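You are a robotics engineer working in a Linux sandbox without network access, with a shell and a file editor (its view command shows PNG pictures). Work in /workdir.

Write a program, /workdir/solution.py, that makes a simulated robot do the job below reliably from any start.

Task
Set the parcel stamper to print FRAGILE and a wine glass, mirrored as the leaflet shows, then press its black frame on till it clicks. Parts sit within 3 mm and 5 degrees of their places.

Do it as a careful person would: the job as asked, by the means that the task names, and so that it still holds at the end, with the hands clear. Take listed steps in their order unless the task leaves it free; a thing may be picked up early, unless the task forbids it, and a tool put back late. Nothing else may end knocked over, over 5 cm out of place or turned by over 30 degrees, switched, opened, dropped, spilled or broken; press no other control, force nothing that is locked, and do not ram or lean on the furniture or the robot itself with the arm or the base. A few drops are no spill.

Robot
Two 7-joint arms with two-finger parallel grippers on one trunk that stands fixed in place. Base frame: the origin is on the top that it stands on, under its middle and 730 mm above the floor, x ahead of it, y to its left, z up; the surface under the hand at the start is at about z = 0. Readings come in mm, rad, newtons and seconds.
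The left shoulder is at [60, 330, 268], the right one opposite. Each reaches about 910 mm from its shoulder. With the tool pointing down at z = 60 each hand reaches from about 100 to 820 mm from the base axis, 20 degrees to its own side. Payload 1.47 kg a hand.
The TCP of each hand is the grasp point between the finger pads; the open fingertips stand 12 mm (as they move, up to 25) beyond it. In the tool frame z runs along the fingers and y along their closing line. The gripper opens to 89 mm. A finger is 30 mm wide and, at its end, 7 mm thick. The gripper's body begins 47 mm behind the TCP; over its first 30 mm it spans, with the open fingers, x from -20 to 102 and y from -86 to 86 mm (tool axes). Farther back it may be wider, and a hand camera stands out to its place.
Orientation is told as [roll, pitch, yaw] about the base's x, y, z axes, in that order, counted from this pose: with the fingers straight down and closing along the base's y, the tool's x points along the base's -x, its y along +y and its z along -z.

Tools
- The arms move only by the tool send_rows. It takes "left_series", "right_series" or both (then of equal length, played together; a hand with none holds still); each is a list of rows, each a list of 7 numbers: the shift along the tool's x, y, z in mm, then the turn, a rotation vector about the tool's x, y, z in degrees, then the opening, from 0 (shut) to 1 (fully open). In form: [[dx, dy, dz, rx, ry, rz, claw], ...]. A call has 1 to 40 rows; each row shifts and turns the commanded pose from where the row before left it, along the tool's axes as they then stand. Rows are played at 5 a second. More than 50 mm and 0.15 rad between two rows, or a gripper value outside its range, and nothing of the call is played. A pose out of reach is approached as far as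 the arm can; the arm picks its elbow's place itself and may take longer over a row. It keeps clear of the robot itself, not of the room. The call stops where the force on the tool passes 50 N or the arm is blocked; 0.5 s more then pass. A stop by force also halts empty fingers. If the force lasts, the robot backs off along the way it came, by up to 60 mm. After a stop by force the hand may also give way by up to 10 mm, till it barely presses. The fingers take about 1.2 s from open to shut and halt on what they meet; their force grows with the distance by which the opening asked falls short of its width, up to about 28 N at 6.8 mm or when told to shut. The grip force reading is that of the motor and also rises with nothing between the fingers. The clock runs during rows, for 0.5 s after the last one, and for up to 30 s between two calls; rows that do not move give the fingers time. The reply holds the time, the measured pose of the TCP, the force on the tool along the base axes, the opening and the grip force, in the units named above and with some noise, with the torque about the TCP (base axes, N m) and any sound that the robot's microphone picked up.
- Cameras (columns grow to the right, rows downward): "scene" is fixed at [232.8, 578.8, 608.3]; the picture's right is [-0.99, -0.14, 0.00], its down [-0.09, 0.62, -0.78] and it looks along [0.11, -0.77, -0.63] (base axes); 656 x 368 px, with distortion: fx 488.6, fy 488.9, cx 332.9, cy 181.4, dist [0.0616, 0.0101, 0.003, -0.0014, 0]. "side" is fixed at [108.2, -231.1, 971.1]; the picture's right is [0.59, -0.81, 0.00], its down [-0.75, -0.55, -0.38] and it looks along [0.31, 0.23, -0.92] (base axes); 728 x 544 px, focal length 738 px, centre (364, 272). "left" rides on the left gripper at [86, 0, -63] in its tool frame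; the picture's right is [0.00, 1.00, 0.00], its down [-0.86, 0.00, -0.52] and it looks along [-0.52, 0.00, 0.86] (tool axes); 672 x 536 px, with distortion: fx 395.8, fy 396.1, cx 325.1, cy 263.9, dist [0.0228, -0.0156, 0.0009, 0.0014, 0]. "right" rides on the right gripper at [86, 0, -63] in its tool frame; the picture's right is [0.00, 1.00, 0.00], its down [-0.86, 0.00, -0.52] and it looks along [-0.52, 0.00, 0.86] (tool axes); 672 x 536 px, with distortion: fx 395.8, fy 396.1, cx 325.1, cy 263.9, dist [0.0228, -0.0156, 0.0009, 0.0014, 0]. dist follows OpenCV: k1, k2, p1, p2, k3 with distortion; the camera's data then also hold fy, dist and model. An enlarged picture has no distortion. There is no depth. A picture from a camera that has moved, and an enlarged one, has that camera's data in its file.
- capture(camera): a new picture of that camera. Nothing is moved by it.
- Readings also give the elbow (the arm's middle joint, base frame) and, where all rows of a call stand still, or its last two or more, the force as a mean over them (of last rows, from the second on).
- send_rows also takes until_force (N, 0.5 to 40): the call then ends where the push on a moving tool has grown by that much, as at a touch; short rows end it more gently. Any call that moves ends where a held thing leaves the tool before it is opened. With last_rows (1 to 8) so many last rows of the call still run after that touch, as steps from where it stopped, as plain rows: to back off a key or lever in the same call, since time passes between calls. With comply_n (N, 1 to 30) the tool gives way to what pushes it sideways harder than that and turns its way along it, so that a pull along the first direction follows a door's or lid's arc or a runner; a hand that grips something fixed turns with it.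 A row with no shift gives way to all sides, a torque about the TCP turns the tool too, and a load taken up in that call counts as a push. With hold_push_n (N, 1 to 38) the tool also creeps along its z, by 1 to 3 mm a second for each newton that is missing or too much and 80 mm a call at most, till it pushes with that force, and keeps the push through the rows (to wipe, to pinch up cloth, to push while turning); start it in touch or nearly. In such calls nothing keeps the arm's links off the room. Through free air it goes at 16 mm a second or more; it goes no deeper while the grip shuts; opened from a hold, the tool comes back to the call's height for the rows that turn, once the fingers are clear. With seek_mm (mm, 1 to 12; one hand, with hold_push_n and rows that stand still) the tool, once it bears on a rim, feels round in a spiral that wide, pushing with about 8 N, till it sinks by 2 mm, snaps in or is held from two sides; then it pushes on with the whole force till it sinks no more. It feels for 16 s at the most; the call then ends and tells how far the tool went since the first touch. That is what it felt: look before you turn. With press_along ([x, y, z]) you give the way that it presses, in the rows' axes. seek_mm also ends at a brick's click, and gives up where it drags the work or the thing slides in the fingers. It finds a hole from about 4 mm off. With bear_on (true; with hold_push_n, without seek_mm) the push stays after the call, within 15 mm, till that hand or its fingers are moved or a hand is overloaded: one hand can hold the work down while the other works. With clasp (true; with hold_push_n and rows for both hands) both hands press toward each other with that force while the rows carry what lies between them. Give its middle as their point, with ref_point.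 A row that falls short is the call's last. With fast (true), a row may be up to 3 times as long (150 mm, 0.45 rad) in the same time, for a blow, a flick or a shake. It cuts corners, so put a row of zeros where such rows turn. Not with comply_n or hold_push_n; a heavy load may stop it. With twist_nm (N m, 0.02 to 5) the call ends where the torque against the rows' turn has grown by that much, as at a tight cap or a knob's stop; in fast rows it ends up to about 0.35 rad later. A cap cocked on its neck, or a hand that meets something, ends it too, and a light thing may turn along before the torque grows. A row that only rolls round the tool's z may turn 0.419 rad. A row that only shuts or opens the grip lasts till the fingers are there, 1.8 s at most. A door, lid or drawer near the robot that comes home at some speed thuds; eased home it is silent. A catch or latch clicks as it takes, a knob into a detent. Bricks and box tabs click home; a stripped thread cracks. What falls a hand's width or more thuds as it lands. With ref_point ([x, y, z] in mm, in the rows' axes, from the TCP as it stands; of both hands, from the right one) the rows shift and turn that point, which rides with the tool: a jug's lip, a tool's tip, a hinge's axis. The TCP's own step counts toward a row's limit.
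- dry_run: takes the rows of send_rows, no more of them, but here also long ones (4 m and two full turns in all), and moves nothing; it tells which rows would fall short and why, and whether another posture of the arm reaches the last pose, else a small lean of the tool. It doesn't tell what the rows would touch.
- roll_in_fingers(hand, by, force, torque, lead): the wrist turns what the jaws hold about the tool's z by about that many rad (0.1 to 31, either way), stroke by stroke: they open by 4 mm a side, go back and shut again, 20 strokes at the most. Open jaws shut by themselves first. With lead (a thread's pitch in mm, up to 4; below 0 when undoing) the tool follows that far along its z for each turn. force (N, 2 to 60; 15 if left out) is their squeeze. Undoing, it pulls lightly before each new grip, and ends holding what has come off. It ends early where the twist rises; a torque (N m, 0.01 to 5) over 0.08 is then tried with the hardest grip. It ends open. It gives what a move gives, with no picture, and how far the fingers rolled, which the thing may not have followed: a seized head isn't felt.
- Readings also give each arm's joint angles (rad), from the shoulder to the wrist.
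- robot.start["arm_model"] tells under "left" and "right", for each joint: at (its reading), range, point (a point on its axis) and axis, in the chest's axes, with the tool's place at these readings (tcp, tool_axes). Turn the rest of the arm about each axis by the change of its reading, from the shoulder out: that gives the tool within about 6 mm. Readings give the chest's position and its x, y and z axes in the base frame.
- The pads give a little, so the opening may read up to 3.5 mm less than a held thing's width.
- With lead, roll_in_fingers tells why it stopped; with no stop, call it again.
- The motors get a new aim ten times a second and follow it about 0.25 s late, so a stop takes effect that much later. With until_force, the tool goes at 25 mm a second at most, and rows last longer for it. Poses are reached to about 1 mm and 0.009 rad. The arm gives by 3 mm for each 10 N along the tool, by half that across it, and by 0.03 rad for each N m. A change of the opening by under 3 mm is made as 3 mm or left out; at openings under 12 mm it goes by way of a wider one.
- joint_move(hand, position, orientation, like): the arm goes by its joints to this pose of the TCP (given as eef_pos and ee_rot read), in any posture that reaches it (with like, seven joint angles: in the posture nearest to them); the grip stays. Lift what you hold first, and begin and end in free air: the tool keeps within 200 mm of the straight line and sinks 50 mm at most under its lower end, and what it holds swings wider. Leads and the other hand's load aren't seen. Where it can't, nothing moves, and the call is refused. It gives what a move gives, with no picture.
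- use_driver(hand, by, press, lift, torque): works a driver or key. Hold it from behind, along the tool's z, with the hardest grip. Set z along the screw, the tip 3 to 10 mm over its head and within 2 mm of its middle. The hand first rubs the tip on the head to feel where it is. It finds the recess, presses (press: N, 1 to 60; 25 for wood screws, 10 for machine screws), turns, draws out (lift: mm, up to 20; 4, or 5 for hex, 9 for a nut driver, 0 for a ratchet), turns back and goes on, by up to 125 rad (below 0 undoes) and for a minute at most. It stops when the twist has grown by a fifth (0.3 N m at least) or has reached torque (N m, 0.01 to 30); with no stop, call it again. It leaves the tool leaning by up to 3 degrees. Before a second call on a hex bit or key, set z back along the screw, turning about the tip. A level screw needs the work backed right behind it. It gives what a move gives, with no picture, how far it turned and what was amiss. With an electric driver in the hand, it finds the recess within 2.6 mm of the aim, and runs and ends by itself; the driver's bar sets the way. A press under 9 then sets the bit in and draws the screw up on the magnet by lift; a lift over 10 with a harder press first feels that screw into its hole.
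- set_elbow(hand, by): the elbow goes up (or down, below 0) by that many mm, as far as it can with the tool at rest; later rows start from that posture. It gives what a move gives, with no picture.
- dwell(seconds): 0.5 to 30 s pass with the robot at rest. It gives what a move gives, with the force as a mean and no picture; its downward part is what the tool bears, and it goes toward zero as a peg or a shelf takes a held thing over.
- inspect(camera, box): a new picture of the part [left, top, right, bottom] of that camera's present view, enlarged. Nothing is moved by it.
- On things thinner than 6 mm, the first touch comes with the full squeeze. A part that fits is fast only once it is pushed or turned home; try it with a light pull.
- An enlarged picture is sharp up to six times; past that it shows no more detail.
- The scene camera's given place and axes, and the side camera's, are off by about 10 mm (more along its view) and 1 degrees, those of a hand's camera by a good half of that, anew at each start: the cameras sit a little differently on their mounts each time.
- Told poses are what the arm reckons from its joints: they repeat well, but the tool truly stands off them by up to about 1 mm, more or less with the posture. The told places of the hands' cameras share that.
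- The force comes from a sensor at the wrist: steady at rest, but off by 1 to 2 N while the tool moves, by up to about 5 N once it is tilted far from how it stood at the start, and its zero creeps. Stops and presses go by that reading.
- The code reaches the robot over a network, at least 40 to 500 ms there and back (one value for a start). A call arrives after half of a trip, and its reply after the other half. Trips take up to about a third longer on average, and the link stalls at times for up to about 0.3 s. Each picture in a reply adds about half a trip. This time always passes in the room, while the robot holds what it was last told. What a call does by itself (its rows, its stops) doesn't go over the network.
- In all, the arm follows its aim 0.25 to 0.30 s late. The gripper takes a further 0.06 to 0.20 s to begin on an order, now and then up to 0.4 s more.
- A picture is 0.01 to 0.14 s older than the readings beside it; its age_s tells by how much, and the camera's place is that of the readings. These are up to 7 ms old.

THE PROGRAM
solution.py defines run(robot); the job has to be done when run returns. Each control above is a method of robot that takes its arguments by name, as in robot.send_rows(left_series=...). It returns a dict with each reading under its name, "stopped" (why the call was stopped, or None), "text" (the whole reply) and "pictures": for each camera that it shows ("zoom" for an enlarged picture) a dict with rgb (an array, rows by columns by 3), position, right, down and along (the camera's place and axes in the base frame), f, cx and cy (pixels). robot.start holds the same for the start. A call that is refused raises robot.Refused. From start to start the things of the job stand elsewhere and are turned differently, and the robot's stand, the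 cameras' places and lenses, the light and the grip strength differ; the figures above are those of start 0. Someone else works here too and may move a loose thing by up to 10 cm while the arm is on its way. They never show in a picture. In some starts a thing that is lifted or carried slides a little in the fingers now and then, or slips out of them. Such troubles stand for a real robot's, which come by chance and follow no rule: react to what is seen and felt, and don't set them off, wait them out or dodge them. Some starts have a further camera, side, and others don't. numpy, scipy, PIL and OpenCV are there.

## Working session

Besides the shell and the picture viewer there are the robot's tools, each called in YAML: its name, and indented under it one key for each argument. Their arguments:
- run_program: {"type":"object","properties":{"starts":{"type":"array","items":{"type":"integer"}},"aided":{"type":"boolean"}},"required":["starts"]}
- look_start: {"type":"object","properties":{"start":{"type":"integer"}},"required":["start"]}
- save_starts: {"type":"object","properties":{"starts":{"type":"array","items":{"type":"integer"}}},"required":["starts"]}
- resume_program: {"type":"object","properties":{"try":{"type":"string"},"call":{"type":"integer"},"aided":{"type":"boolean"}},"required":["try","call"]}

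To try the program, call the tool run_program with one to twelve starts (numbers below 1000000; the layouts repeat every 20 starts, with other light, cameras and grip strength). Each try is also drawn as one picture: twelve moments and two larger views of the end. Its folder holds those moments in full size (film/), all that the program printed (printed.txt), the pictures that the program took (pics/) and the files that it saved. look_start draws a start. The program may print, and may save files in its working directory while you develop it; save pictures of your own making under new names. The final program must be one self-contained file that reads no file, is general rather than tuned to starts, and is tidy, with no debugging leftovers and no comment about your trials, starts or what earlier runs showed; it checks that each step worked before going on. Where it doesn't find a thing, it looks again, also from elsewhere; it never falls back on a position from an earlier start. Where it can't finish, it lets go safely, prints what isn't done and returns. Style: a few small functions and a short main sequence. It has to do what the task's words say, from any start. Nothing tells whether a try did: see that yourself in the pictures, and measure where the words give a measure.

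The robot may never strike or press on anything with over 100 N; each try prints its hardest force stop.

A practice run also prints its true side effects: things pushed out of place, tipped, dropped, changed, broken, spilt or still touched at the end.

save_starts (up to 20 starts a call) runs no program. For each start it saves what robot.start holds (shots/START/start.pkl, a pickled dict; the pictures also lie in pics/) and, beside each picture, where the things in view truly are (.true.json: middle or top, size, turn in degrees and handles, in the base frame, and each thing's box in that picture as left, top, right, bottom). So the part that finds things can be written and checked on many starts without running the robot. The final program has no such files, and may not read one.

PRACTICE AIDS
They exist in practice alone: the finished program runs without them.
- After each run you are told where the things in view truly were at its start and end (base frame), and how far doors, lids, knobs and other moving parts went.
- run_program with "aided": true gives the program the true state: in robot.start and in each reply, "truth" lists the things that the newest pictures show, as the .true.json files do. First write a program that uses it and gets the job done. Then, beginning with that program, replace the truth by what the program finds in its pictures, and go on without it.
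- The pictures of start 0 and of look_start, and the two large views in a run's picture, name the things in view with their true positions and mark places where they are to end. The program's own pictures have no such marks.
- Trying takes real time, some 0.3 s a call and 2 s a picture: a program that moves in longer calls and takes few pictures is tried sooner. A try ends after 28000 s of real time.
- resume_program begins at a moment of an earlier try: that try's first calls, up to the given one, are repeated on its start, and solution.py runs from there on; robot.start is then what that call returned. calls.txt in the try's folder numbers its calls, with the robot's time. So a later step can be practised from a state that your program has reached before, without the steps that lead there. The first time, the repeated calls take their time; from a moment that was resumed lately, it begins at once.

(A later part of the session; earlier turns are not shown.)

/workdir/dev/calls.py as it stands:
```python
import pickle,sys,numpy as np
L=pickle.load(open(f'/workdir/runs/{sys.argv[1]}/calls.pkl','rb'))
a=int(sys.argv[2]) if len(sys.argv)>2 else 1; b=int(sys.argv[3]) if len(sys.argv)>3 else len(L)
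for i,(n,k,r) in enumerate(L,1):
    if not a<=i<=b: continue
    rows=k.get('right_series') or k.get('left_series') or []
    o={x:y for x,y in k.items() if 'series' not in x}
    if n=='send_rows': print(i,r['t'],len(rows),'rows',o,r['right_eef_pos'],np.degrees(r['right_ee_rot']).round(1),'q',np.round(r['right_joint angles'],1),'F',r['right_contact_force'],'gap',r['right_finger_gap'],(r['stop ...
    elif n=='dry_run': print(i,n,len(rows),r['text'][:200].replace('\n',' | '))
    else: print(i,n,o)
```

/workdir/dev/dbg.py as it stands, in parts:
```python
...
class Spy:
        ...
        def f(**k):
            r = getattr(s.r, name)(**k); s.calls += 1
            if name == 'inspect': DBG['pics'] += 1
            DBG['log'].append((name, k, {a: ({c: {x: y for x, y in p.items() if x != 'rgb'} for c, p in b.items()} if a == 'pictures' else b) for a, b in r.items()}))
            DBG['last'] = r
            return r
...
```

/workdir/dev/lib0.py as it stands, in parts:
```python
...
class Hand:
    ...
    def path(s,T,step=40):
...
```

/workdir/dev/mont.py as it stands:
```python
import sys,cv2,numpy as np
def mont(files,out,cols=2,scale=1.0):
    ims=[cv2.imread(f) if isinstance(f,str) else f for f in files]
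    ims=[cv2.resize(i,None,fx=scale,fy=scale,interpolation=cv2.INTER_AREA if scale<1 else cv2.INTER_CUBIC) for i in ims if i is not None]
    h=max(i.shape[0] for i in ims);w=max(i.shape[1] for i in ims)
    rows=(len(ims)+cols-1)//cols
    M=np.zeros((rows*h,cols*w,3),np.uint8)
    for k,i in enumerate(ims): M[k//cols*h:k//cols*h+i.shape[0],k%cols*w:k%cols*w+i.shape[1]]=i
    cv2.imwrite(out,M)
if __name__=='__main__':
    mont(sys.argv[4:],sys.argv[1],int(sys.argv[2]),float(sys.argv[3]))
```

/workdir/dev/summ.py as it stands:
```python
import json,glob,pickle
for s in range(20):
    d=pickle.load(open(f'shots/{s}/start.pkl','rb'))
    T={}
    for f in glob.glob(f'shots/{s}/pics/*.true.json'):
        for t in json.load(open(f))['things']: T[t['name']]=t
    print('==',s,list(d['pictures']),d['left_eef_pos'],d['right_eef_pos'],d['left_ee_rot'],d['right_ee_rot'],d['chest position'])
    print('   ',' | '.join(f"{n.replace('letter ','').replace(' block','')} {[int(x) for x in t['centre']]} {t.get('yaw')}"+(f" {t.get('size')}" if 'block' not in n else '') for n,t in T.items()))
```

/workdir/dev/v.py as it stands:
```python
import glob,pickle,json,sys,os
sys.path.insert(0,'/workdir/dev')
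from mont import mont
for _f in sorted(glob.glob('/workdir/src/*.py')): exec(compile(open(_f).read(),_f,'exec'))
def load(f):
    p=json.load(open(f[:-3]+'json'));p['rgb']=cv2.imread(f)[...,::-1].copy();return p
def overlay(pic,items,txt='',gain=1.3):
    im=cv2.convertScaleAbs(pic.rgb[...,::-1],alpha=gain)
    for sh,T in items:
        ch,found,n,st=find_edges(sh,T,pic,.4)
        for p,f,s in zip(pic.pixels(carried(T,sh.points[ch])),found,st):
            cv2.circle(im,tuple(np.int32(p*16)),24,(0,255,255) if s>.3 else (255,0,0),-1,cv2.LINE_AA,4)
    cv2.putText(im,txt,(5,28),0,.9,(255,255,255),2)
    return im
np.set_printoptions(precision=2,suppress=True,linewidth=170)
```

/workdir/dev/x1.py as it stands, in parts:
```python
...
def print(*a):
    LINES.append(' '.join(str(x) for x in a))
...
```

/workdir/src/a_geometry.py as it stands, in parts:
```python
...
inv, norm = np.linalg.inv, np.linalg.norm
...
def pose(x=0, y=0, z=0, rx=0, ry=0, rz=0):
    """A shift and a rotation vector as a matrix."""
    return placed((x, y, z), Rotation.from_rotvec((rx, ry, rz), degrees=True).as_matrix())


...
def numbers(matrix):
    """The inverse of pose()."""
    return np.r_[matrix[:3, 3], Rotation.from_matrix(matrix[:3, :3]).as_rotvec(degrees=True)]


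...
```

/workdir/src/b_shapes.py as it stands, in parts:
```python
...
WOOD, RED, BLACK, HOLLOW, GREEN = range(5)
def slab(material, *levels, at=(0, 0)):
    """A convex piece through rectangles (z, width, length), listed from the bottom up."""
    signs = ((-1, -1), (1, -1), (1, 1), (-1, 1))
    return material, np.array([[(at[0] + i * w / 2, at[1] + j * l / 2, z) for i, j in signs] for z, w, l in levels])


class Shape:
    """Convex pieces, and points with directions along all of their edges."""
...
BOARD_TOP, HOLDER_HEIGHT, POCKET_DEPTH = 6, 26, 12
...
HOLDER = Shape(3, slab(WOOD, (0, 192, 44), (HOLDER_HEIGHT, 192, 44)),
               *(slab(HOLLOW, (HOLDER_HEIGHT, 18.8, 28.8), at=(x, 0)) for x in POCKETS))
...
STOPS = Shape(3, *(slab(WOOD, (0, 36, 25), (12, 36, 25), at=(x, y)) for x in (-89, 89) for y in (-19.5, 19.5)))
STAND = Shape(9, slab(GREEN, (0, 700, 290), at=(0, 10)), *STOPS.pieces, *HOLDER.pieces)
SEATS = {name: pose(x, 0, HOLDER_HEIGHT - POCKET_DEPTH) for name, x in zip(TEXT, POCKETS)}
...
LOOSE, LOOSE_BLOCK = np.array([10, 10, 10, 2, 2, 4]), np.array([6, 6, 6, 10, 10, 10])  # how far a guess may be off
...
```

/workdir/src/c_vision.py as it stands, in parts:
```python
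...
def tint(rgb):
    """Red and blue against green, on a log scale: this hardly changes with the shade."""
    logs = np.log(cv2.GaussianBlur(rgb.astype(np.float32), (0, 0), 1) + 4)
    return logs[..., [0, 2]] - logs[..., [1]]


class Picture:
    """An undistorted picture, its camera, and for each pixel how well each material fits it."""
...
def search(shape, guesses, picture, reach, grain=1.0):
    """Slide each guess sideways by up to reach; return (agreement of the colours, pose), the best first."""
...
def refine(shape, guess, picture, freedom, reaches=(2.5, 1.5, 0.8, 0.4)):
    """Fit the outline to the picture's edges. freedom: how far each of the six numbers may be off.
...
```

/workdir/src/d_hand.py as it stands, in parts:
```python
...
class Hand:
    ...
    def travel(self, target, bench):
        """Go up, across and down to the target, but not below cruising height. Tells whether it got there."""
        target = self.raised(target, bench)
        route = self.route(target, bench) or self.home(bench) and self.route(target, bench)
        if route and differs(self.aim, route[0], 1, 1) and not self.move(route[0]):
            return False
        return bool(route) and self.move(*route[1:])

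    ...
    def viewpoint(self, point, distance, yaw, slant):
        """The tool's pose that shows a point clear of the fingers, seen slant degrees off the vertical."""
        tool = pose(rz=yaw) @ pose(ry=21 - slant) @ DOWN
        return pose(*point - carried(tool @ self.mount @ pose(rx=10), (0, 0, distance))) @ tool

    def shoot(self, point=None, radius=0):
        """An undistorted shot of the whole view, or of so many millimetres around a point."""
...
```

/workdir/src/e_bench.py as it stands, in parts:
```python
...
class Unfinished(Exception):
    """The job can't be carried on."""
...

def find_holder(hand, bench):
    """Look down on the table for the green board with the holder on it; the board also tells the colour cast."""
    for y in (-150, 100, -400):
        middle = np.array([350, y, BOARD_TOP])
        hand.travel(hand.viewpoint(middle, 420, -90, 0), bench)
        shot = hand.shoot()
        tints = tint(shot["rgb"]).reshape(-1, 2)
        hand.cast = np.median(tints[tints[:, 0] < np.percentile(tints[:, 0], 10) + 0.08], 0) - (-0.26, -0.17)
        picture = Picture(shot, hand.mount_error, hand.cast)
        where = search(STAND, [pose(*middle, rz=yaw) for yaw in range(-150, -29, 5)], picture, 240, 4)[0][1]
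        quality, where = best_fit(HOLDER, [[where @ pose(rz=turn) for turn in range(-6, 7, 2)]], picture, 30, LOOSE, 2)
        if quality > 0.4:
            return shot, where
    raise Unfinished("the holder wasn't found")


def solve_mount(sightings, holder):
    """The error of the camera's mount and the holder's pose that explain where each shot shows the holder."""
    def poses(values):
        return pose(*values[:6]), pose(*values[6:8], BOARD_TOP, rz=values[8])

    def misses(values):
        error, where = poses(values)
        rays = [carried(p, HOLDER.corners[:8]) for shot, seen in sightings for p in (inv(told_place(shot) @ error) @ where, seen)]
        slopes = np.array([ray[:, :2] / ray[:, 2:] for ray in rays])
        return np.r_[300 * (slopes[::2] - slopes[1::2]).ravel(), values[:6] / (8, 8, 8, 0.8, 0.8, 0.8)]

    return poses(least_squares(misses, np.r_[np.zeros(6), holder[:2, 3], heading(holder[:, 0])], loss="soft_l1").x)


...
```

View /workdir/dev/m1.png

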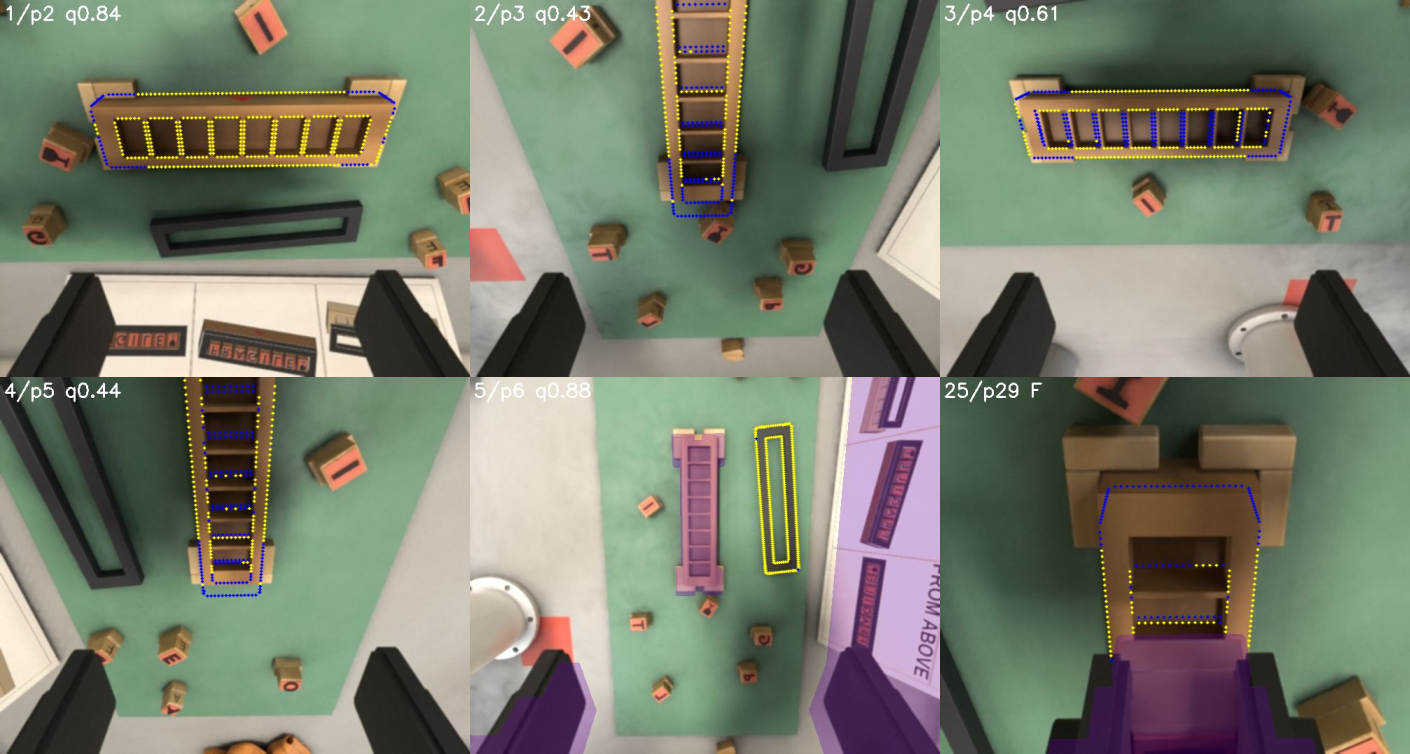

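```bash
cd /workdir; python3 dev/calls.py 010_start12 190 222 | cut -c1-330; echo; python3 dev/calls.py 010_start19 288 318 | cut -c1-330
```

```text
190 dry_run 17 every row is in reach
191 dry_run 11 every row is in reach
192 dry_run 11 every row is in reach
193 224.0 18 rows {} [210.3, -233.8, 94.3] [-1.000e-01  1.400e+00  1.348e+02] q [ 1.3 -1.4 -0.9  3.1 -0.9  1.4  2. ] F [0.3, -0.1, -0.1] gap 28.1  
194 225.4 2 rows {} [209.7, -233.3, 43.8] [-1.000e-01  1.400e+00  1.349e+02] q [ 1.3 -1.4 -1.3  3.2 -1.3  1.4  2.2] F [0.0, -0.1, -0.1] gap 28.1  
195 228.2 12 rows {'until_force': 4} [210.6, -234.2, 36.2] [-1.000e-01  1.400e+00  1.349e+02] q [ 1.3 -1.4 -1.4  3.2 -1.4  1.4  2.2] F [0.1, 0.0, 0.5] gap 28.1 stopped in row 11 (right hand): the force on the tool changed by as much as was asked; the commanded pose now lies on the row's line, as far along as  
196 229.2 1 rows {} [210.6, -234.2, 36.1] [-1.000e-01  1.400e+00  1.349e+02] q [ 1.3 -1.4 -1.4  3.2 -1.4  1.4  2.2] F [0.0, 0.1, 0.1] gap 36.7  
197 230.0 1 rows {} [209.1, -233.3, 76.4] [ -0.3   1.4 134.9] q [ 1.4 -1.6 -1.1  3.1 -1.2  1.6  2.2] F [0.0, 0.0, 0.0] gap 36.7  
198 231.4 4 rows {} [209.2, -233.5, 203.8] [ -0.3   1.4 135. ] q [ 1.6 -1.5 -0.6  2.8 -0.7  1.8  2.2] F [0.0, 0.2, -0.2] gap 36.7  
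199 joint_move {'hand': 'right', 'position': [311.17337632434857, -287.3035804321382, 212.89060020390087], 'orientation': [1.1102230246251565e-16, 0.36651914291880905, -1.5707963267948966], 'like': [np.float64(0.16837833813895733), -0.3, 0, 2.4, 0, 0.9, -0.9]}
200 inspect {'camera': 'right', 'box': [259, 116, 389, 220]}
201 dry_run 4 every row is in reach
202 237.9 4 rows {} [311.3, -290.5, 317.2] [  0.   20.7 -90. ] q [ 0.5 -0.9 -0.4  2.5  0.   1.4 -1.4] F [-0.1, 0.5, 0.5] gap 36.7  
203 inspect {'camera': 'right', 'box': [0, 0, 672, 536]}
204 inspect {'camera': 'right', 'box': [174, 150, 259, 218]}
205 dry_run 7 every row is in reach
206 241.4 10 rows {} [174.4, -198.7, 125.2] [  0.2 -27.2 -45.2] q [ 0.9 -0.9  0.5  3.  -0.   1.2 -1.1] F [-0.4, -0.4, -0.6] gap 36.7  
207 inspect {'camera': 'right', 'box': [238, 113, 411, 251]}
208 242.5 2 rows {} [175.8, -198.4, 190.2] [  0.2 -27.  -45.2] q [ 0.9 -1.   0.4  2.9 -0.1  1.4 -1.2] F [0.0, -0.3, -0.8] gap 36.7  
209 joint_move {'hand': 'right', 'position': [311.17337632434857, -287.3035804321382, 212.89060020390087], 'orientation': [1.1102230246251565e-16, 0.36651914291880905, -1.5707963267948966], 'like': [np.float64(0.16837833813895733), -0.3, 0, 2.4, 0, 0.9, -0.9]}
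210 dry_run 11 right hand would fall short: row 4, 5, 6, 7, 8, 9, 10, 11 (row 4: the arm would meet the robot's body; short by 19.0 mm and 0.209 rad; another posture of the arm reaches the last pose)
211 dry_run 17 every row is in reach
212 245.7 1 rows {} [311.5, -287.6, 213.1] [ -0.1  20.8 -90.3] q [ 0.4 -0.9 -0.5  2.8 -0.   1.2 -1.5] F [-0.1, 0.5, 0.6] gap 31.0  
213 dry_run 11 right hand would fall short: row 4, 5, 6, 7, 8, 9, 10, 11 (row 4: the arm would meet the robot's body; short by 16.0 mm and 0.175 rad; no clear posture reaches the last pose from here; it does with th
214 dry_run 17 right hand would fall short: row 16, 17 (row 16: joint 1, 7 at its end (1 is at the shoulder); short by 11.0 mm and 0.192 rad; no clear posture reaches the last pose from here; it does with the tool t
215 246.6 1 rows {} [311.5, -287.6, 213.1] [ -0.1  20.8 -90.3] q [ 0.4 -0.9 -0.5  2.8 -0.   1.2 -1.5] F [-0.1, 0.6, 0.5] gap 31.0  
216 joint_move {'hand': 'right', 'position': [311.17337632434857, -287.3035804321382, 212.89060020390087], 'orientation': [1.1102230246251565e-16, 0.36651914291880905, -1.5707963267948966], 'like': [np.float64(0.16837833813895733), -0.3, 0, 2.4, 0, 0.9, -0.9]}
217 dry_run 11 right hand would fall short: row 4, 5, 6, 7, 8, 9, 10, 11 (row 4: the arm would meet the robot's body; short by 16.0 mm and 0.175 rad; no clear posture reaches the last pose from here; it does with th
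218 dry_run 17 right hand would fall short: row 16, 17 (row 16: joint 1, 7 at its end (1 is at the shoulder); short by 11.0 mm and 0.192 rad; no clear posture reaches the last pose from here; it does with the tool t
219 248.4 1 rows {} [311.5, -287.6, 213.1] [ -0.1  20.8 -90.3] q [ 0.4 -0.9 -0.5  2.8 -0.   1.2 -1.5] F [-0.2, 0.4, 0.5] gap 31.0  
220 joint_move {'hand': 'right', 'position': [311.17337632434857, -287.3035804321382, 212.89060020390087], 'orientation': [1.1102230246251565e-16, 0.36651914291880905, -1.5707963267948966], 'like': [np.float64(0.16837833813895733), -0.3, 0, 2.4, 0, 0.9, -0.9]}
221 inspect {'camera': 'right', 'box': [259, 115, 389, 218]}
222 dry_run 4 every row is in reach

288 dry_run 5 every row is in reach
289 341.1 6 rows {} [255.7, -188.9, 92.0] [  0.1  56.2 -90.6] q [ 0.7 -0.8 -1.2  3.2  0.5  0.6 -2.2] F [-0.3, 0.5, -0.1] gap 30.8  
290 inspect {'camera': 'right', 'box': [135, 147, 524, 458]}
291 342.6 1 rows {} [256.3, -182.8, 56.8] [  0.8  57.3 -89.9] q [ 1.1 -0.7 -1.5  3.1  0.6  0.5 -2.4] F [-0.7, 0.2, 0.0] gap 30.8  
292 346.2 14 rows {'until_force': 6} [256.5, -148.4, 35.4] [  0.8  57.3 -89.9] q [ 1.5 -0.9 -1.8  3.1  0.6  0.2 -2.5] F [-0.6, 0.3, -0.1] gap 30.8  
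293 347.8 1 rows {} [256.4, -148.5, 35.4] [  0.8  57.3 -89.9] q [ 1.5 -0.9 -1.8  3.1  0.6  0.2 -2.5] F [-0.6, 0.3, -0.2] gap 0.0  
294 349.3 1 rows {} [256.4, -148.5, 35.3] [  0.8  57.3 -89.9] q [ 1.5 -0.9 -1.8  3.1  0.6  0.2 -2.5] F [-0.3, 0.2, -0.1] gap 30.8  
295 350.4 2 rows {} [255.7, -181.9, 56.0] [  0.7  57.2 -90. ] q [ 1.1 -0.7 -1.5  3.1  0.6  0.5 -2.4] F [-0.7, 0.6, -0.1] gap 30.8  
296 352.2 5 rows {} [255.4, -182.5, 224.6] [  0.6  57.  -90.1] q [ 0.4 -1.2 -0.6  3.1  0.5  1.1 -1.7] F [-0.5, 0.4, 0.0] gap 30.8  
297 joint_move {'hand': 'right', 'position': [362.008765465267, -187.6281354866431, 213.11963777024496], 'orientation': [1.1102230246251565e-16, 0.36651914291880905, -1.5707963267948966], 'like': [np.float64(0.4405203268555594), -0.3, 0, 2.4, 0, 0.9, -0.9]}
298 inspect {'camera': 'right', 'box': [261, 118, 396, 225]}
299 dry_run 4 every row is in reach
300 356.0 4 rows {} [362.3, -238.6, 317.6] [  0.1  21.1 -90.1] q [ 0.6 -0.7 -0.4  2.4  0.1  1.3 -1.3] F [-0.2, 0.2, 0.1] gap 30.8  
301 inspect {'camera': 'right', 'box': [0, 0, 672, 536]}
302 inspect {'camera': 'right', 'box': [179, 0, 271, 73]}
303 inspect {'camera': 'right', 'box': [187, 13, 278, 85]}
304 dry_run 15 every row is in reach
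305 364.2 26 rows {} [252.2, -82.0, 125.3] [  0.  -27.2  68. ] q [ 0.3 -0.8  0.7  3.   1.2  0.6  2. ] F [-0.2, 0.3, -0.1] gap 30.8  
306 inspect {'camera': 'right', 'box': [237, 111, 420, 257]}
307 365.6 2 rows {} [252.2, -82.8, 190.1] [  0.  -27.3  68.2] q [ 0.3 -1.   0.6  2.9  1.   0.9  2.1] F [-0.2, 0.4, -0.1] gap 30.8  
308 joint_move {'hand': 'right', 'position': [362.008765465267, -187.6281354866431, 213.11963777024496], 'orientation': [1.1102230246251565e-16, 0.36651914291880905, -1.5707963267948966], 'like': [np.float64(0.4405203268555594), -0.3, 0, 2.4, 0, 0.9, -0.9]}
309 dry_run 5 every row is in reach
310 371.6 1 rows {} [362.1, -187.6, 213.1] [  0.2  21.1 -89.9] q [ 0.7 -0.6 -0.4  2.6  0.2  0.9 -1.4] F [-0.3, 0.3, -0.1] gap 30.8  
311 dry_run 5 right hand would fall short: row 4 (row 4: the arm would meet the robot's body; short by 15.0 mm and 0.052 rad; another posture of the arm reaches the last pose)
312 dry_run 24 right hand would fall short: row 16, 17, 18, 19, 20, 21, 22, 23, 24 (row 16: the arm would meet the robot's body; short by 9.0 mm and 0.279 rad; another posture of the arm reaches the last pose)
313 372.9 1 rows {} [362.1, -187.6, 213.1] [  0.2  21.1 -89.9] q [ 0.7 -0.6 -0.4  2.6  0.2  0.9 -1.4] F [-0.2, 0.2, -0.1] gap 30.8  
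314 joint_move {'hand': 'right', 'position': [362.008765465267, -187.6281354866431, 213.11963777024496], 'orientation': [1.1102230246251565e-16, 0.36651914291880905, -1.5707963267948966], 'like': [np.float64(0.4405203268555594), -0.3, 0, 2.4, 0, 0.9, -0.9]}
315 dry_run 5 right hand would fall short: row 4 (row 4: the arm would meet the robot's body; short by 9.0 mm and 0.035 rad; another posture of the arm reaches the last pose)
316 dry_run 24 right hand would fall short: row 16, 17, 18, 19, 20, 21, 22, 23, 24 (row 16: the arm would meet the robot's body; short by 9.0 mm and 0.279 rad; another posture of the arm reaches the last pose)
317 375.2 1 rows {} [362.1, -187.5, 213.1] [  0.2  21.1 -89.9] q [ 0.7 -0.6 -0.4  2.6  0.2  0.9 -1.4] F [-0.2, 0.2, -0.1] gap 30.8  
318 joint_move {'hand': 'right', 'position': [362.008765465267, -187.6281354866431, 213.11963777024496], 'orientation': [1.1102230246251565e-16, 0.36651914291880905, -1.5707963267948966], 'like': [np.float64(0.4405203268555594), -0.3, 0, 2.4, 0, 0.9, -0.9]}
```

```bash
cd /workdir; python3 dev/summ.py | cut -c1-260
```

```text
== 0 ['scene', 'right', 'left', 'side'] [409.2, 215.5, 283.4] [439.6, -144.4, 291.0] [0.002, 0.002, 0.0] [0.0, -0.002, 0.002] [-0.0, -0.0, 268.0]
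    f [473, 25, 21] -63.0 | r [374, -379, 21] 67.0 | a [476, 189, 21] 98.0 | g [492, -314, 21] -1.0 | i [398, 127, 21] 175.0 | l [242, -436, 21] 180.0 | e [331, 42, 21] -140.0 | wine glass [329, -257, 21] -69.0 | retaining frame [462, -130, 12] -90.0 [192.0, 4
== 1 ['scene', 'right', 'left', 'side'] [380.5, 262.9, 290.0] [439.9, -143.5, 295.5] [0.0, 0.0, 0.0] [0.0, 0.0, 0.0] [0.0, -0.2, 268.1]
    f [393, 130, 21] -119.0 | r [284, -290, 21] -107.0 | a [273, 37, 21] 135.0 | g [444, -209, 21] 112.0 | i [475, 170, 21] -53.0 | l [293, -399, 21] -164.0 | e [331, 58, 21] -12.0 | wine glass [450, -161, 21] 52.0 | retaining frame [450, -25, 12] -94.0 [192.0
== 2 ['scene', 'right', 'left', 'side'] [381.4, 85.8, 321.3] [429.5, -267.7, 301.8] [0.002, 0.0, -0.002] [0.0, 0.0, 0.0] [-0.2, -0.3, 268.1]
    f [423, -30, 21] 170.0 | r [232, -441, 21] 176.0 | a [249, 88, 21] -108.0 | g [422, -365, 21] -156.0 | i [400, 159, 21] 140.0 | l [298, -229, 21] 133.0 | e [412, -228, 21] 91.0 | wine glass [492, -397, 21] 23.0 | retaining frame [462, -180, 12] -90.0 [192.
== 3 ['scene', 'right', 'left', 'side'] [522.6, -2.5, 281.3] [413.4, -350.5, 294.5] [0.0, 0.0, 0.0] [0.0, 0.0, 0.0] [-0.2, 0.1, 267.9]
    f [473, -288, 21] 78.0 | r [506, -464, 21] -103.0 | a [276, 87, 21] 108.0 | g [514, -337, 21] 175.0 | i [287, -124, 21] 35.0 | l [391, -468, 21] -10.0 | e [395, -28, 21] 86.0 | wine glass [419, -416, 21] -43.0 | retaining frame [444, -166, 12] 87.0 [192.0,
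== 4 ['scene', 'right', 'left', 'side'] [385.2, 69.6, 340.2] [382.8, -259.9, 349.8] [0.0, 0.002, 0.0] [0.0, 0.0, 0.0] [0.0, 0.0, 268.0]
    f [487, 20, 21] -145.0 | r [413, -515, 21] 150.0 | a [299, -175, 21] 8.0 | g [459, -363, 21] 148.0 | i [268, 116, 21] -115.0 | l [237, -488, 21] 101.0 | e [441, 33, 21] 43.0 | wine glass [349, -391, 21] 102.0 | retaining frame [474, -166, 12] -99.0 [192.0,
== 5 ['scene', 'right', 'left', 'side'] [383.8, 80.0, 292.2] [391.1, -247.0, 303.1] [0.0, 0.0, 0.0] [-0.005, 0.0, 0.001] [0.0, 0.1, 268.0]
    f [488, 3, 21] 114.0 | r [405, -557, 9] -71.0 | a [431, 97, 21] -33.0 | g [451, -353, 21] -91.0 | i [297, -170, 21] -55.0 | l [305, -437, 21] -52.0 | e [418, 2, 21] -57.0 | wine glass [374, -308, 21] 148.0 | retaining frame [468, -165, 12] -84.0 [192.0, 44
== 6 ['scene', 'right', 'left', 'side'] [390.9, 29.8, 290.8] [395.3, -240.5, 315.0] [0.0, -0.002, 0.002] [0.0, -0.002, 0.002] [0.1, -0.0, 267.9]
    f [342, -95, 21] 161.0 | r [385, -460, 21] 155.0 | a [473, 61, 21] -92.0 | g [461, -408, 21] 179.0 | i [293, -51, 21] 9.0 | l [327, -549, 21] -93.0 | e [350, -51, 21] -5.0 | wine glass [419, -380, 21] -129.0 | retaining frame [462, -156, 12] -118.0 [192.0,
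== 7 ['scene', 'right', 'left', 'side'] [408.0, 218.5, 284.0] [411.6, -212.3, 318.7] [0.0, 0.0, 0.002] [0.0, 0.0, 0.0] [-0.1, -0.0, 268.0]
    f [444, 41, 21] -130.0 | r [302, -490, 18] 178.0 | a [418, 187, 21] -84.0 | g [406, -259, 21] 52.0 | i [306, -54, 21] 28.0 | l [429, -423, 21] -126.0 | e [337, 54, 21] 157.0 | wine glass [354, -337, 21] 108.0 | retaining frame [472, -85, 12] 72.0 [192.0, 4
== 8 ['scene', 'right', 'left', 'side'] [437.3, 152.0, 281.3] [407.4, -219.2, 260.1] [0.0, 0.0, 0.002] [0.0, 0.0, 0.002] [-0.2, -0.1, 267.9]
    f [477, 17, 21] 146.0 | r [344, -413, 21] -25.0 | a [302, 11, 21] 24.0 | g [455, -315, 21] 98.0 | i [347, 141, 21] 34.0 | l [335, -465, 21] 161.0 | e [381, 22, 21] -12.0 | wine glass [512, -310, 21] -51.0 | retaining frame [460, -128, 12] -105.0 [192.0, 44
== 9 ['scene', 'right', 'left', 'side'] [443.7, 131.9, 288.9] [405.6, -222.0, 289.7] [-0.002, 0.0, 0.0] [0.0, 0.0, 0.0] [0.1, -0.0, 267.9]
    f [374, -20, 21] -82.0 | r [199, -403, 9] 164.0 | a [490, 82, 21] 77.0 | g [501, -394, 21] 156.0 | i [374, 41, 21] 110.0 | l [372, -416, 21] -52.0 | e [442, 3, 21] 67.0 | wine glass [495, -331, 21] 169.0 | retaining frame [462, -180, 12] -90.0 [192.0, 44.0
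== 10 ['scene', 'right', 'left', 'side'] [368.6, 132.7, 304.9] [371.9, -122.6, 327.7] [0.0, 0.0, 0.001] [0.0, -0.002, -0.003] [0.0, 0.1, 268.0]
    f [505, 22, 21] 27.0 | r [278, -395, 21] -143.0 | a [472, 131, 21] -146.0 | g [388, -353, 21] 32.0 | i [400, 125, 21] -111.0 | l [302, -521, 21] 35.0 | e [422, 22, 21] -122.0 | wine glass [478, -376, 21] 159.0 | retaining frame [470, -165, 12] -80.0 [192.0
== 11 ['scene', 'right', 'left', 'side'] [373.8, 117.1, 323.0] [365.1, -142.4, 310.9] [0.0, 0.0, 0.0] [0.0, 0.0, 0.0] [-0.1, 0.0, 267.9]
    f [490, -4, 21] -44.0 | r [493, -428, 21] -11.0 | a [425, 183, 18] 6.0 | g [499, -379, 21] -64.0 | i [352, 148, 21] -18.0 | l [433, -526, 21] -29.0 | e [345, 5, 21] -33.0 | wine glass [377, -355, 21] -109.0 | retaining frame [452, -218, 12] -69.0 [192.0, 4
== 12 ['scene', 'right', 'left', 'side'] [454.1, 89.6, 248.9] [414.2, -283.3, 357.7] [0.002, -0.002, -0.005] [0.0, 0.002, 0.0] [-0.1, -0.0, 268.0]
    f [328, -91, 21] -124.0 | r [346, -532, 21] 153.0 | a [183, 16, 21] 115.0 | g [464, -248, 21] 0.0 | i [260, 58, 21] -116.0 | l [314, -599, 9] 168.0 | e [375, -52, 21] 92.0 | wine glass [349, -374, 21] 111.0 | retaining frame [412, -230, 12] -90.0 [192.0, 4
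== 13 ['scene', 'right', 'left', 'side'] [366.0, 138.4, 332.7] [415.4, -203.6, 286.0] [0.0, 0.0, 0.0] [0.0, 0.0, 0.0] [-0.1, -0.0, 268.0]
    f [503, 15, 21] -171.0 | r [311, -251, 21] 30.0 | a [240, 43, 21] -171.0 | g [346, -338, 21] -65.0 | i [242, 87, 21] 62.0 | l [263, -476, 21] 28.0 | e [364, 17, 21] -148.0 | wine glass [414, -287, 21] -17.0 | retaining frame [454, -120, 12] -111.0 [192.0, 
== 14 ['scene', 'right', 'left', 'side'] [358.1, 156.8, 323.1] [452.1, -234.8, 275.6] [-0.002, 0.0, 0.0] [0.0, 0.0, -0.002] [0.1, 0.1, 267.8]
    f [470, -181, 21] -155.0 | r [313, -329, 21] -20.0 | a [368, 102, 21] -76.0 | g [462, -236, 21] -69.0 | i [312, 232, 18] 31.0 | l [405, -437, 21] 166.0 | e [334, 17, 21] 113.0 | wine glass [488, -318, 21] 46.0 | retaining frame [456, -37, 12] -94.0 [192.0,
== 15 ['scene', 'right', 'left', 'side'] [496.3, 92.5, 267.4] [396.6, -322.1, 296.7] [0.0, -0.002, 0.0] [0.0, -0.002, 0.002] [0.2, 0.2, 268.0]
    f [452, 21, 21] 5.0 | r [216, -381, 18] 98.0 | a [298, -132, 21] 116.0 | g [391, -325, 21] -3.0 | i [242, 56, 21] 178.0 | l [313, -524, 21] -155.0 | e [441, -50, 21] 68.0 | wine glass [340, -305, 21] 172.0 | retaining frame [462, -180, 12] -90.0 [192.0, 44
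== 16 ['scene', 'right', 'left', 'side'] [462.4, 207.0, 249.6] [363.7, -145.0, 347.1] [0.0, 0.0, 0.002] [0.0, 0.0, 0.0] [0.1, -0.0, 268.0]
    f [467, -30, 21] -128.0 | r [464, -459, 21] 49.0 | a [319, 131, 21] 19.0 | g [345, -17, 21] -74.0 | i [418, 181, 18] -147.0 | l [324, -466, 21] -131.0 | e [440, 16, 21] -19.0 | wine glass [394, -327, 21] -114.0 | retaining frame [462, -180, 12] -90.0 [192.
== 17 ['scene', 'right', 'left', 'side'] [536.5, 38.3, 272.6] [392.4, -362.2, 279.8] [0.0, 0.0, 0.0] [0.0, 0.0, 0.001] [-0.0, 0.1, 267.9]
    f [387, -24, 21] -79.0 | r [221, -415, 19] -101.0 | a [307, -319, 21] -155.0 | g [482, -449, 21] -17.0 | i [254, 40, 21] -14.0 | l [270, -418, 21] 86.0 | e [341, -49, 21] -164.0 | wine glass [490, -373, 21] -119.0 | retaining frame [462, -230, 12] -90.0 [1
== 18 ['scene', 'right', 'left', 'side'] [487.3, 120.4, 286.7] [396.1, -238.0, 270.1] [0.0, 0.0, 0.0] [-0.002, 0.0, 0.002] [0.1, -0.2, 268.0]
    f [460, 14, 21] 141.0 | r [438, -472, 21] -151.0 | a [274, 2, 21] -169.0 | g [327, -55, 21] -50.0 | i [416, 118, 21] -21.0 | l [291, -452, 21] 174.0 | e [326, -5, 21] 122.0 | wine glass [428, -345, 21] -139.0 | retaining frame [462, -180, 12] -90.0 [192.0,
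== 19 ['scene', 'right', 'left', 'side'] [381.3, 88.5, 340.7] [398.8, -234.1, 318.0] [0.0, 0.0, 0.0] [-0.002, 0.0, 0.002] [0.1, -0.0, 267.9]
    f [503, 12, 21] 0.0 | r [405, -465, 21] 164.0 | a [299, -73, 21] -160.0 | g [384, -319, 21] 45.0 | i [363, 238, 9] 92.0 | l [302, -353, 21] -87.0 | e [398, -262, 21] 134.0 | wine glass [330, 16, 21] -144.0 | retaining frame [462, -130, 12] -90.0 [192.0, 44
```

```bash
cd /workdir; python3 dev/mont.py dev/m1.png 4 0.55 runs/010_start9/ov006.jpg runs/010_start9/ov012.jpg runs/010_start19/ov015.jpg runs/010_start19/ov017.jpg runs/010_start19/ov035.jpg runs/010_start19/ov037.jpg runs/010_start19/ov041.jpg runs/010_start19/ov042.jpg  runs/010_start19/ov045.jpg runs/010_start19/ov046.jpg runs/010_start12/ov037.jpg runs/010_start12/ov038.jpg; python3 - <<'E'
import pickle,numpy as np
s=pickle.load(open('/workdir/shots/0/start.pkl','rb'))
m=s['arm_model']['right']
for k,v in m.items(): print(k, v)
E
```

```text
at [1.45683, -0.31887, -0.88, 2.05565, -0.25447, 1.30097, -2.47191]
range [[-3.05433, 3.05433], [-2.02458, 2.05949], [-3.05433, 3.05433], [-0.05236, 3.15905], [-3.05433, 3.05433], [-1.65806, 3.10669], [-3.05433, 3.05433]]
point [[60.0, -330.0, 0.0], [60.0, -330.0, 0.0], [49.6, -421.2, 278.3], [93.4, -394.3, 288.8], [379.6, -191.8, 270.0], [379.6, -191.8, 270.0], [439.3, -144.6, 173.0]]
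axis [[0.0, 0.0, 1.0], [-0.9935, 0.1137, 0.0], [-0.0356, -0.3114, 0.9496], [-0.5498, 0.7996, 0.2416], [0.7549, 0.5994, -0.266], [-0.6221, 0.783, -0.0011], [0.0012, -0.0004, -1.0]]
slides [False, False, False, False, False, False, False]
tcp [439.4, -144.6, 23.2]
tool_axes [[-1.0, -0.0018, -0.0012], [-0.0018, 1.0, -0.0004], [0.0012, -0.0004, -1.0]]
```

View /workdir/dev/m1.png

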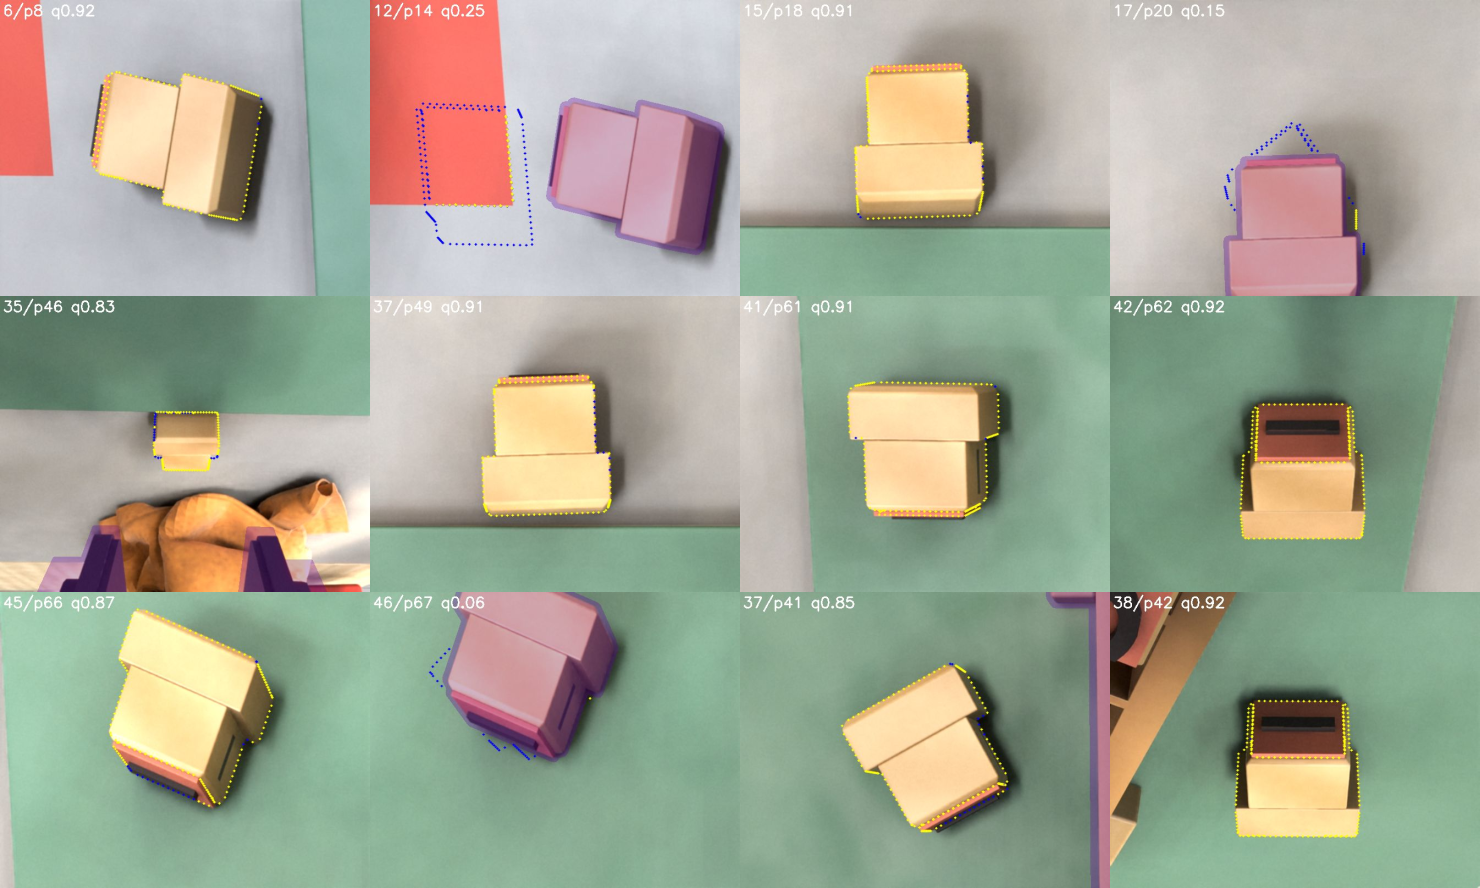

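```bash
cd /workdir
python3 - <<'E'
import re
def sub(path, old, new):
    s=open(path).read(); assert s.count(old)==1, (path, old[:50], s.count(old)); open(path,'w').write(s.replace(old,new))
sub('src/b_shapes.py','STAND = Shape(9, slab(GREEN, (0, 700, 290), at=(0, 10)), *STOPS.pieces, *HOLDER.pieces)',
 'NEST = Shape(9, *STOPS.pieces, *HOLDER.pieces)\nBOARD = Shape(9, slab(GREEN, (0, 700, 290), at=(0, 10)), *NEST.pieces)')
s=open('src/e_bench.py').read()
a=s.index('def find_holder'); b=s.index('def solve_mount')
s=s[:a]+'''def fit_holder(picture, guess):
    """Find the holder by its and its stops' colour, then by its edges, which repeat from pocket to pocket."""
    where = search(NEST, [guess @ pose(rz=turn) for turn in range(-6, 7, 2)], picture, 35, 2)[0][1]
    fits = [refine(HOLDER, where @ pose(shift), picture, LOOSE, (4, 2.5, 1.5, 0.8, 0.4)) for shift in range(-12, 13, 4)]
    return max(fits, key=lambda fit: fit[0])


def find_holder(hand, bench):
    """Look down on the table for the green board with the holder on it; the board also tells the colour cast."""
    for y in (-150, 100, -400):
        middle = np.array([350, y, BOARD_TOP])
        hand.travel(bench, hand.viewpoint(middle, 420, -90, 0))
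        shot = hand.shoot()
        tints = tint(shot["rgb"]).reshape(-1, 2)
        hand.cast = np.median(tints[tints[:, 0] < np.percentile(tints[:, 0], 10) + 0.08], 0) - (-0.26, -0.17)
        picture = Picture(shot, hand.mount_error, hand.cast)
        where = search(BOARD, [pose(*middle, rz=yaw) for yaw in range(-150, -29, 5)], picture, 240, 4)[0][1]
        share, where = fit_holder(picture, where)
        if share > 0.45:
            return shot, where
    raise Unfinished("the holder wasn't found")


'''+s[b:]
open('src/e_bench.py','w').write(s)
E
cat > dev/t3.py <<'E'
import sys; sys.path.insert(0,'/workdir/dev')
from v import *
ims=[]
for run in sys.argv[1:]:
    fs=sorted(glob.glob(f'/workdir/runs/{run}/pics/*zoom.png'))[:5]
    shots=[load(f) for f in fs]
    tints = tint(shots[0]["rgb"]).reshape(-1, 2)
    cast = np.median(tints[tints[:, 0] < np.percentile(tints[:, 0], 10) + 0.08], 0) - (-0.26, -0.17)
    pic=Picture(shots[0],np.eye(4),cast); middle=np.array([350,-150,6])
    where = search(BOARD, [pose(*middle, rz=yaw) for yaw in range(-150, -29, 5)], pic, 240, 4)[0][1]
    share,where=fit_holder(pic,where); sh=[share]
    sight=[(shots[0],inv(pic.camera)@where)]; ims.append(overlay(pic,[(HOLDER,where)]))
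    err,holder=solve_mount(sight,where)
    for s in shots[1:]:
        pic=Picture(s,err,cast); share,where=fit_holder(pic,holder); sh.append(share); ims.append(overlay(pic,[(HOLDER,where)]))
        sight.append((s,inv(pic.camera)@where)); err,holder=solve_mount(sight,holder)
    pics=[Picture(s,err,cast) for s in shots]
    fits=[refine(HOLDER,holder,p,LOOSE/4) for p in pics]
    print(run,np.array(sh),numbers(err),numbers(holder)[[0,1,5]],np.array([f[0] for f in fits]),np.array([norm(f[1][:3,3]-holder[:3,3]) for f in fits]))
mont(ims,'/workdir/dev/m1.png',5,0.45)
E
ls runs/010_start5/pics | head -12; ls runs; python3 dev/t3.py 010_start5 010_start9 010_start12 010_start19
```

```text
000_left.json
000_left.png
000_right.json
000_right.png
000_scene.json
000_scene.png
000_side.json
000_side.png
006_zoom.json
006_zoom.png
009_zoom.json
009_zoom.png
002_start0
003_start0
004_start0
005_start0
006_start9
007_start0
008_start0
009_start0
010_start12
010_start19
010_start5
010_start9
010_start5 [0.79 0.85 0.87 0.81 0.86] [-2.24 -4.47  9.65 -0.31  0.14  0.47] [ 361.08 -181.75  -89.71] [0.79 0.85 0.88 0.81 0.85] [1.17 0.51 0.36 0.91 0.37]
010_start9 [0.76 0.84 0.9  0.82 0.9 ] [-1.6  -1.78  0.17  0.05  0.14 -0.53] [ 361.21 -180.44  -89.89] [0.75 0.84 0.9  0.82 0.9 ] [0.91 0.37 0.19 0.82 0.32]
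010_start12 [0.71 0.81 0.89 0.85 0.88] [ 0.2   5.24  3.63  0.14  0.07 -0.37] [ 311.39 -229.55  -89.86] [0.7  0.81 0.89 0.85 0.88] [0.34 0.19 0.13 0.33 0.12]
010_start19 [0.8  0.83 0.87 0.85 0.89] [-0.51  2.3  13.08  0.42 -0.52 -0.19] [ 361.76 -130.79  -90.11] [0.8  0.83 0.87 0.85 0.89] [0.57 0.33 0.1  1.09 0.21]
```

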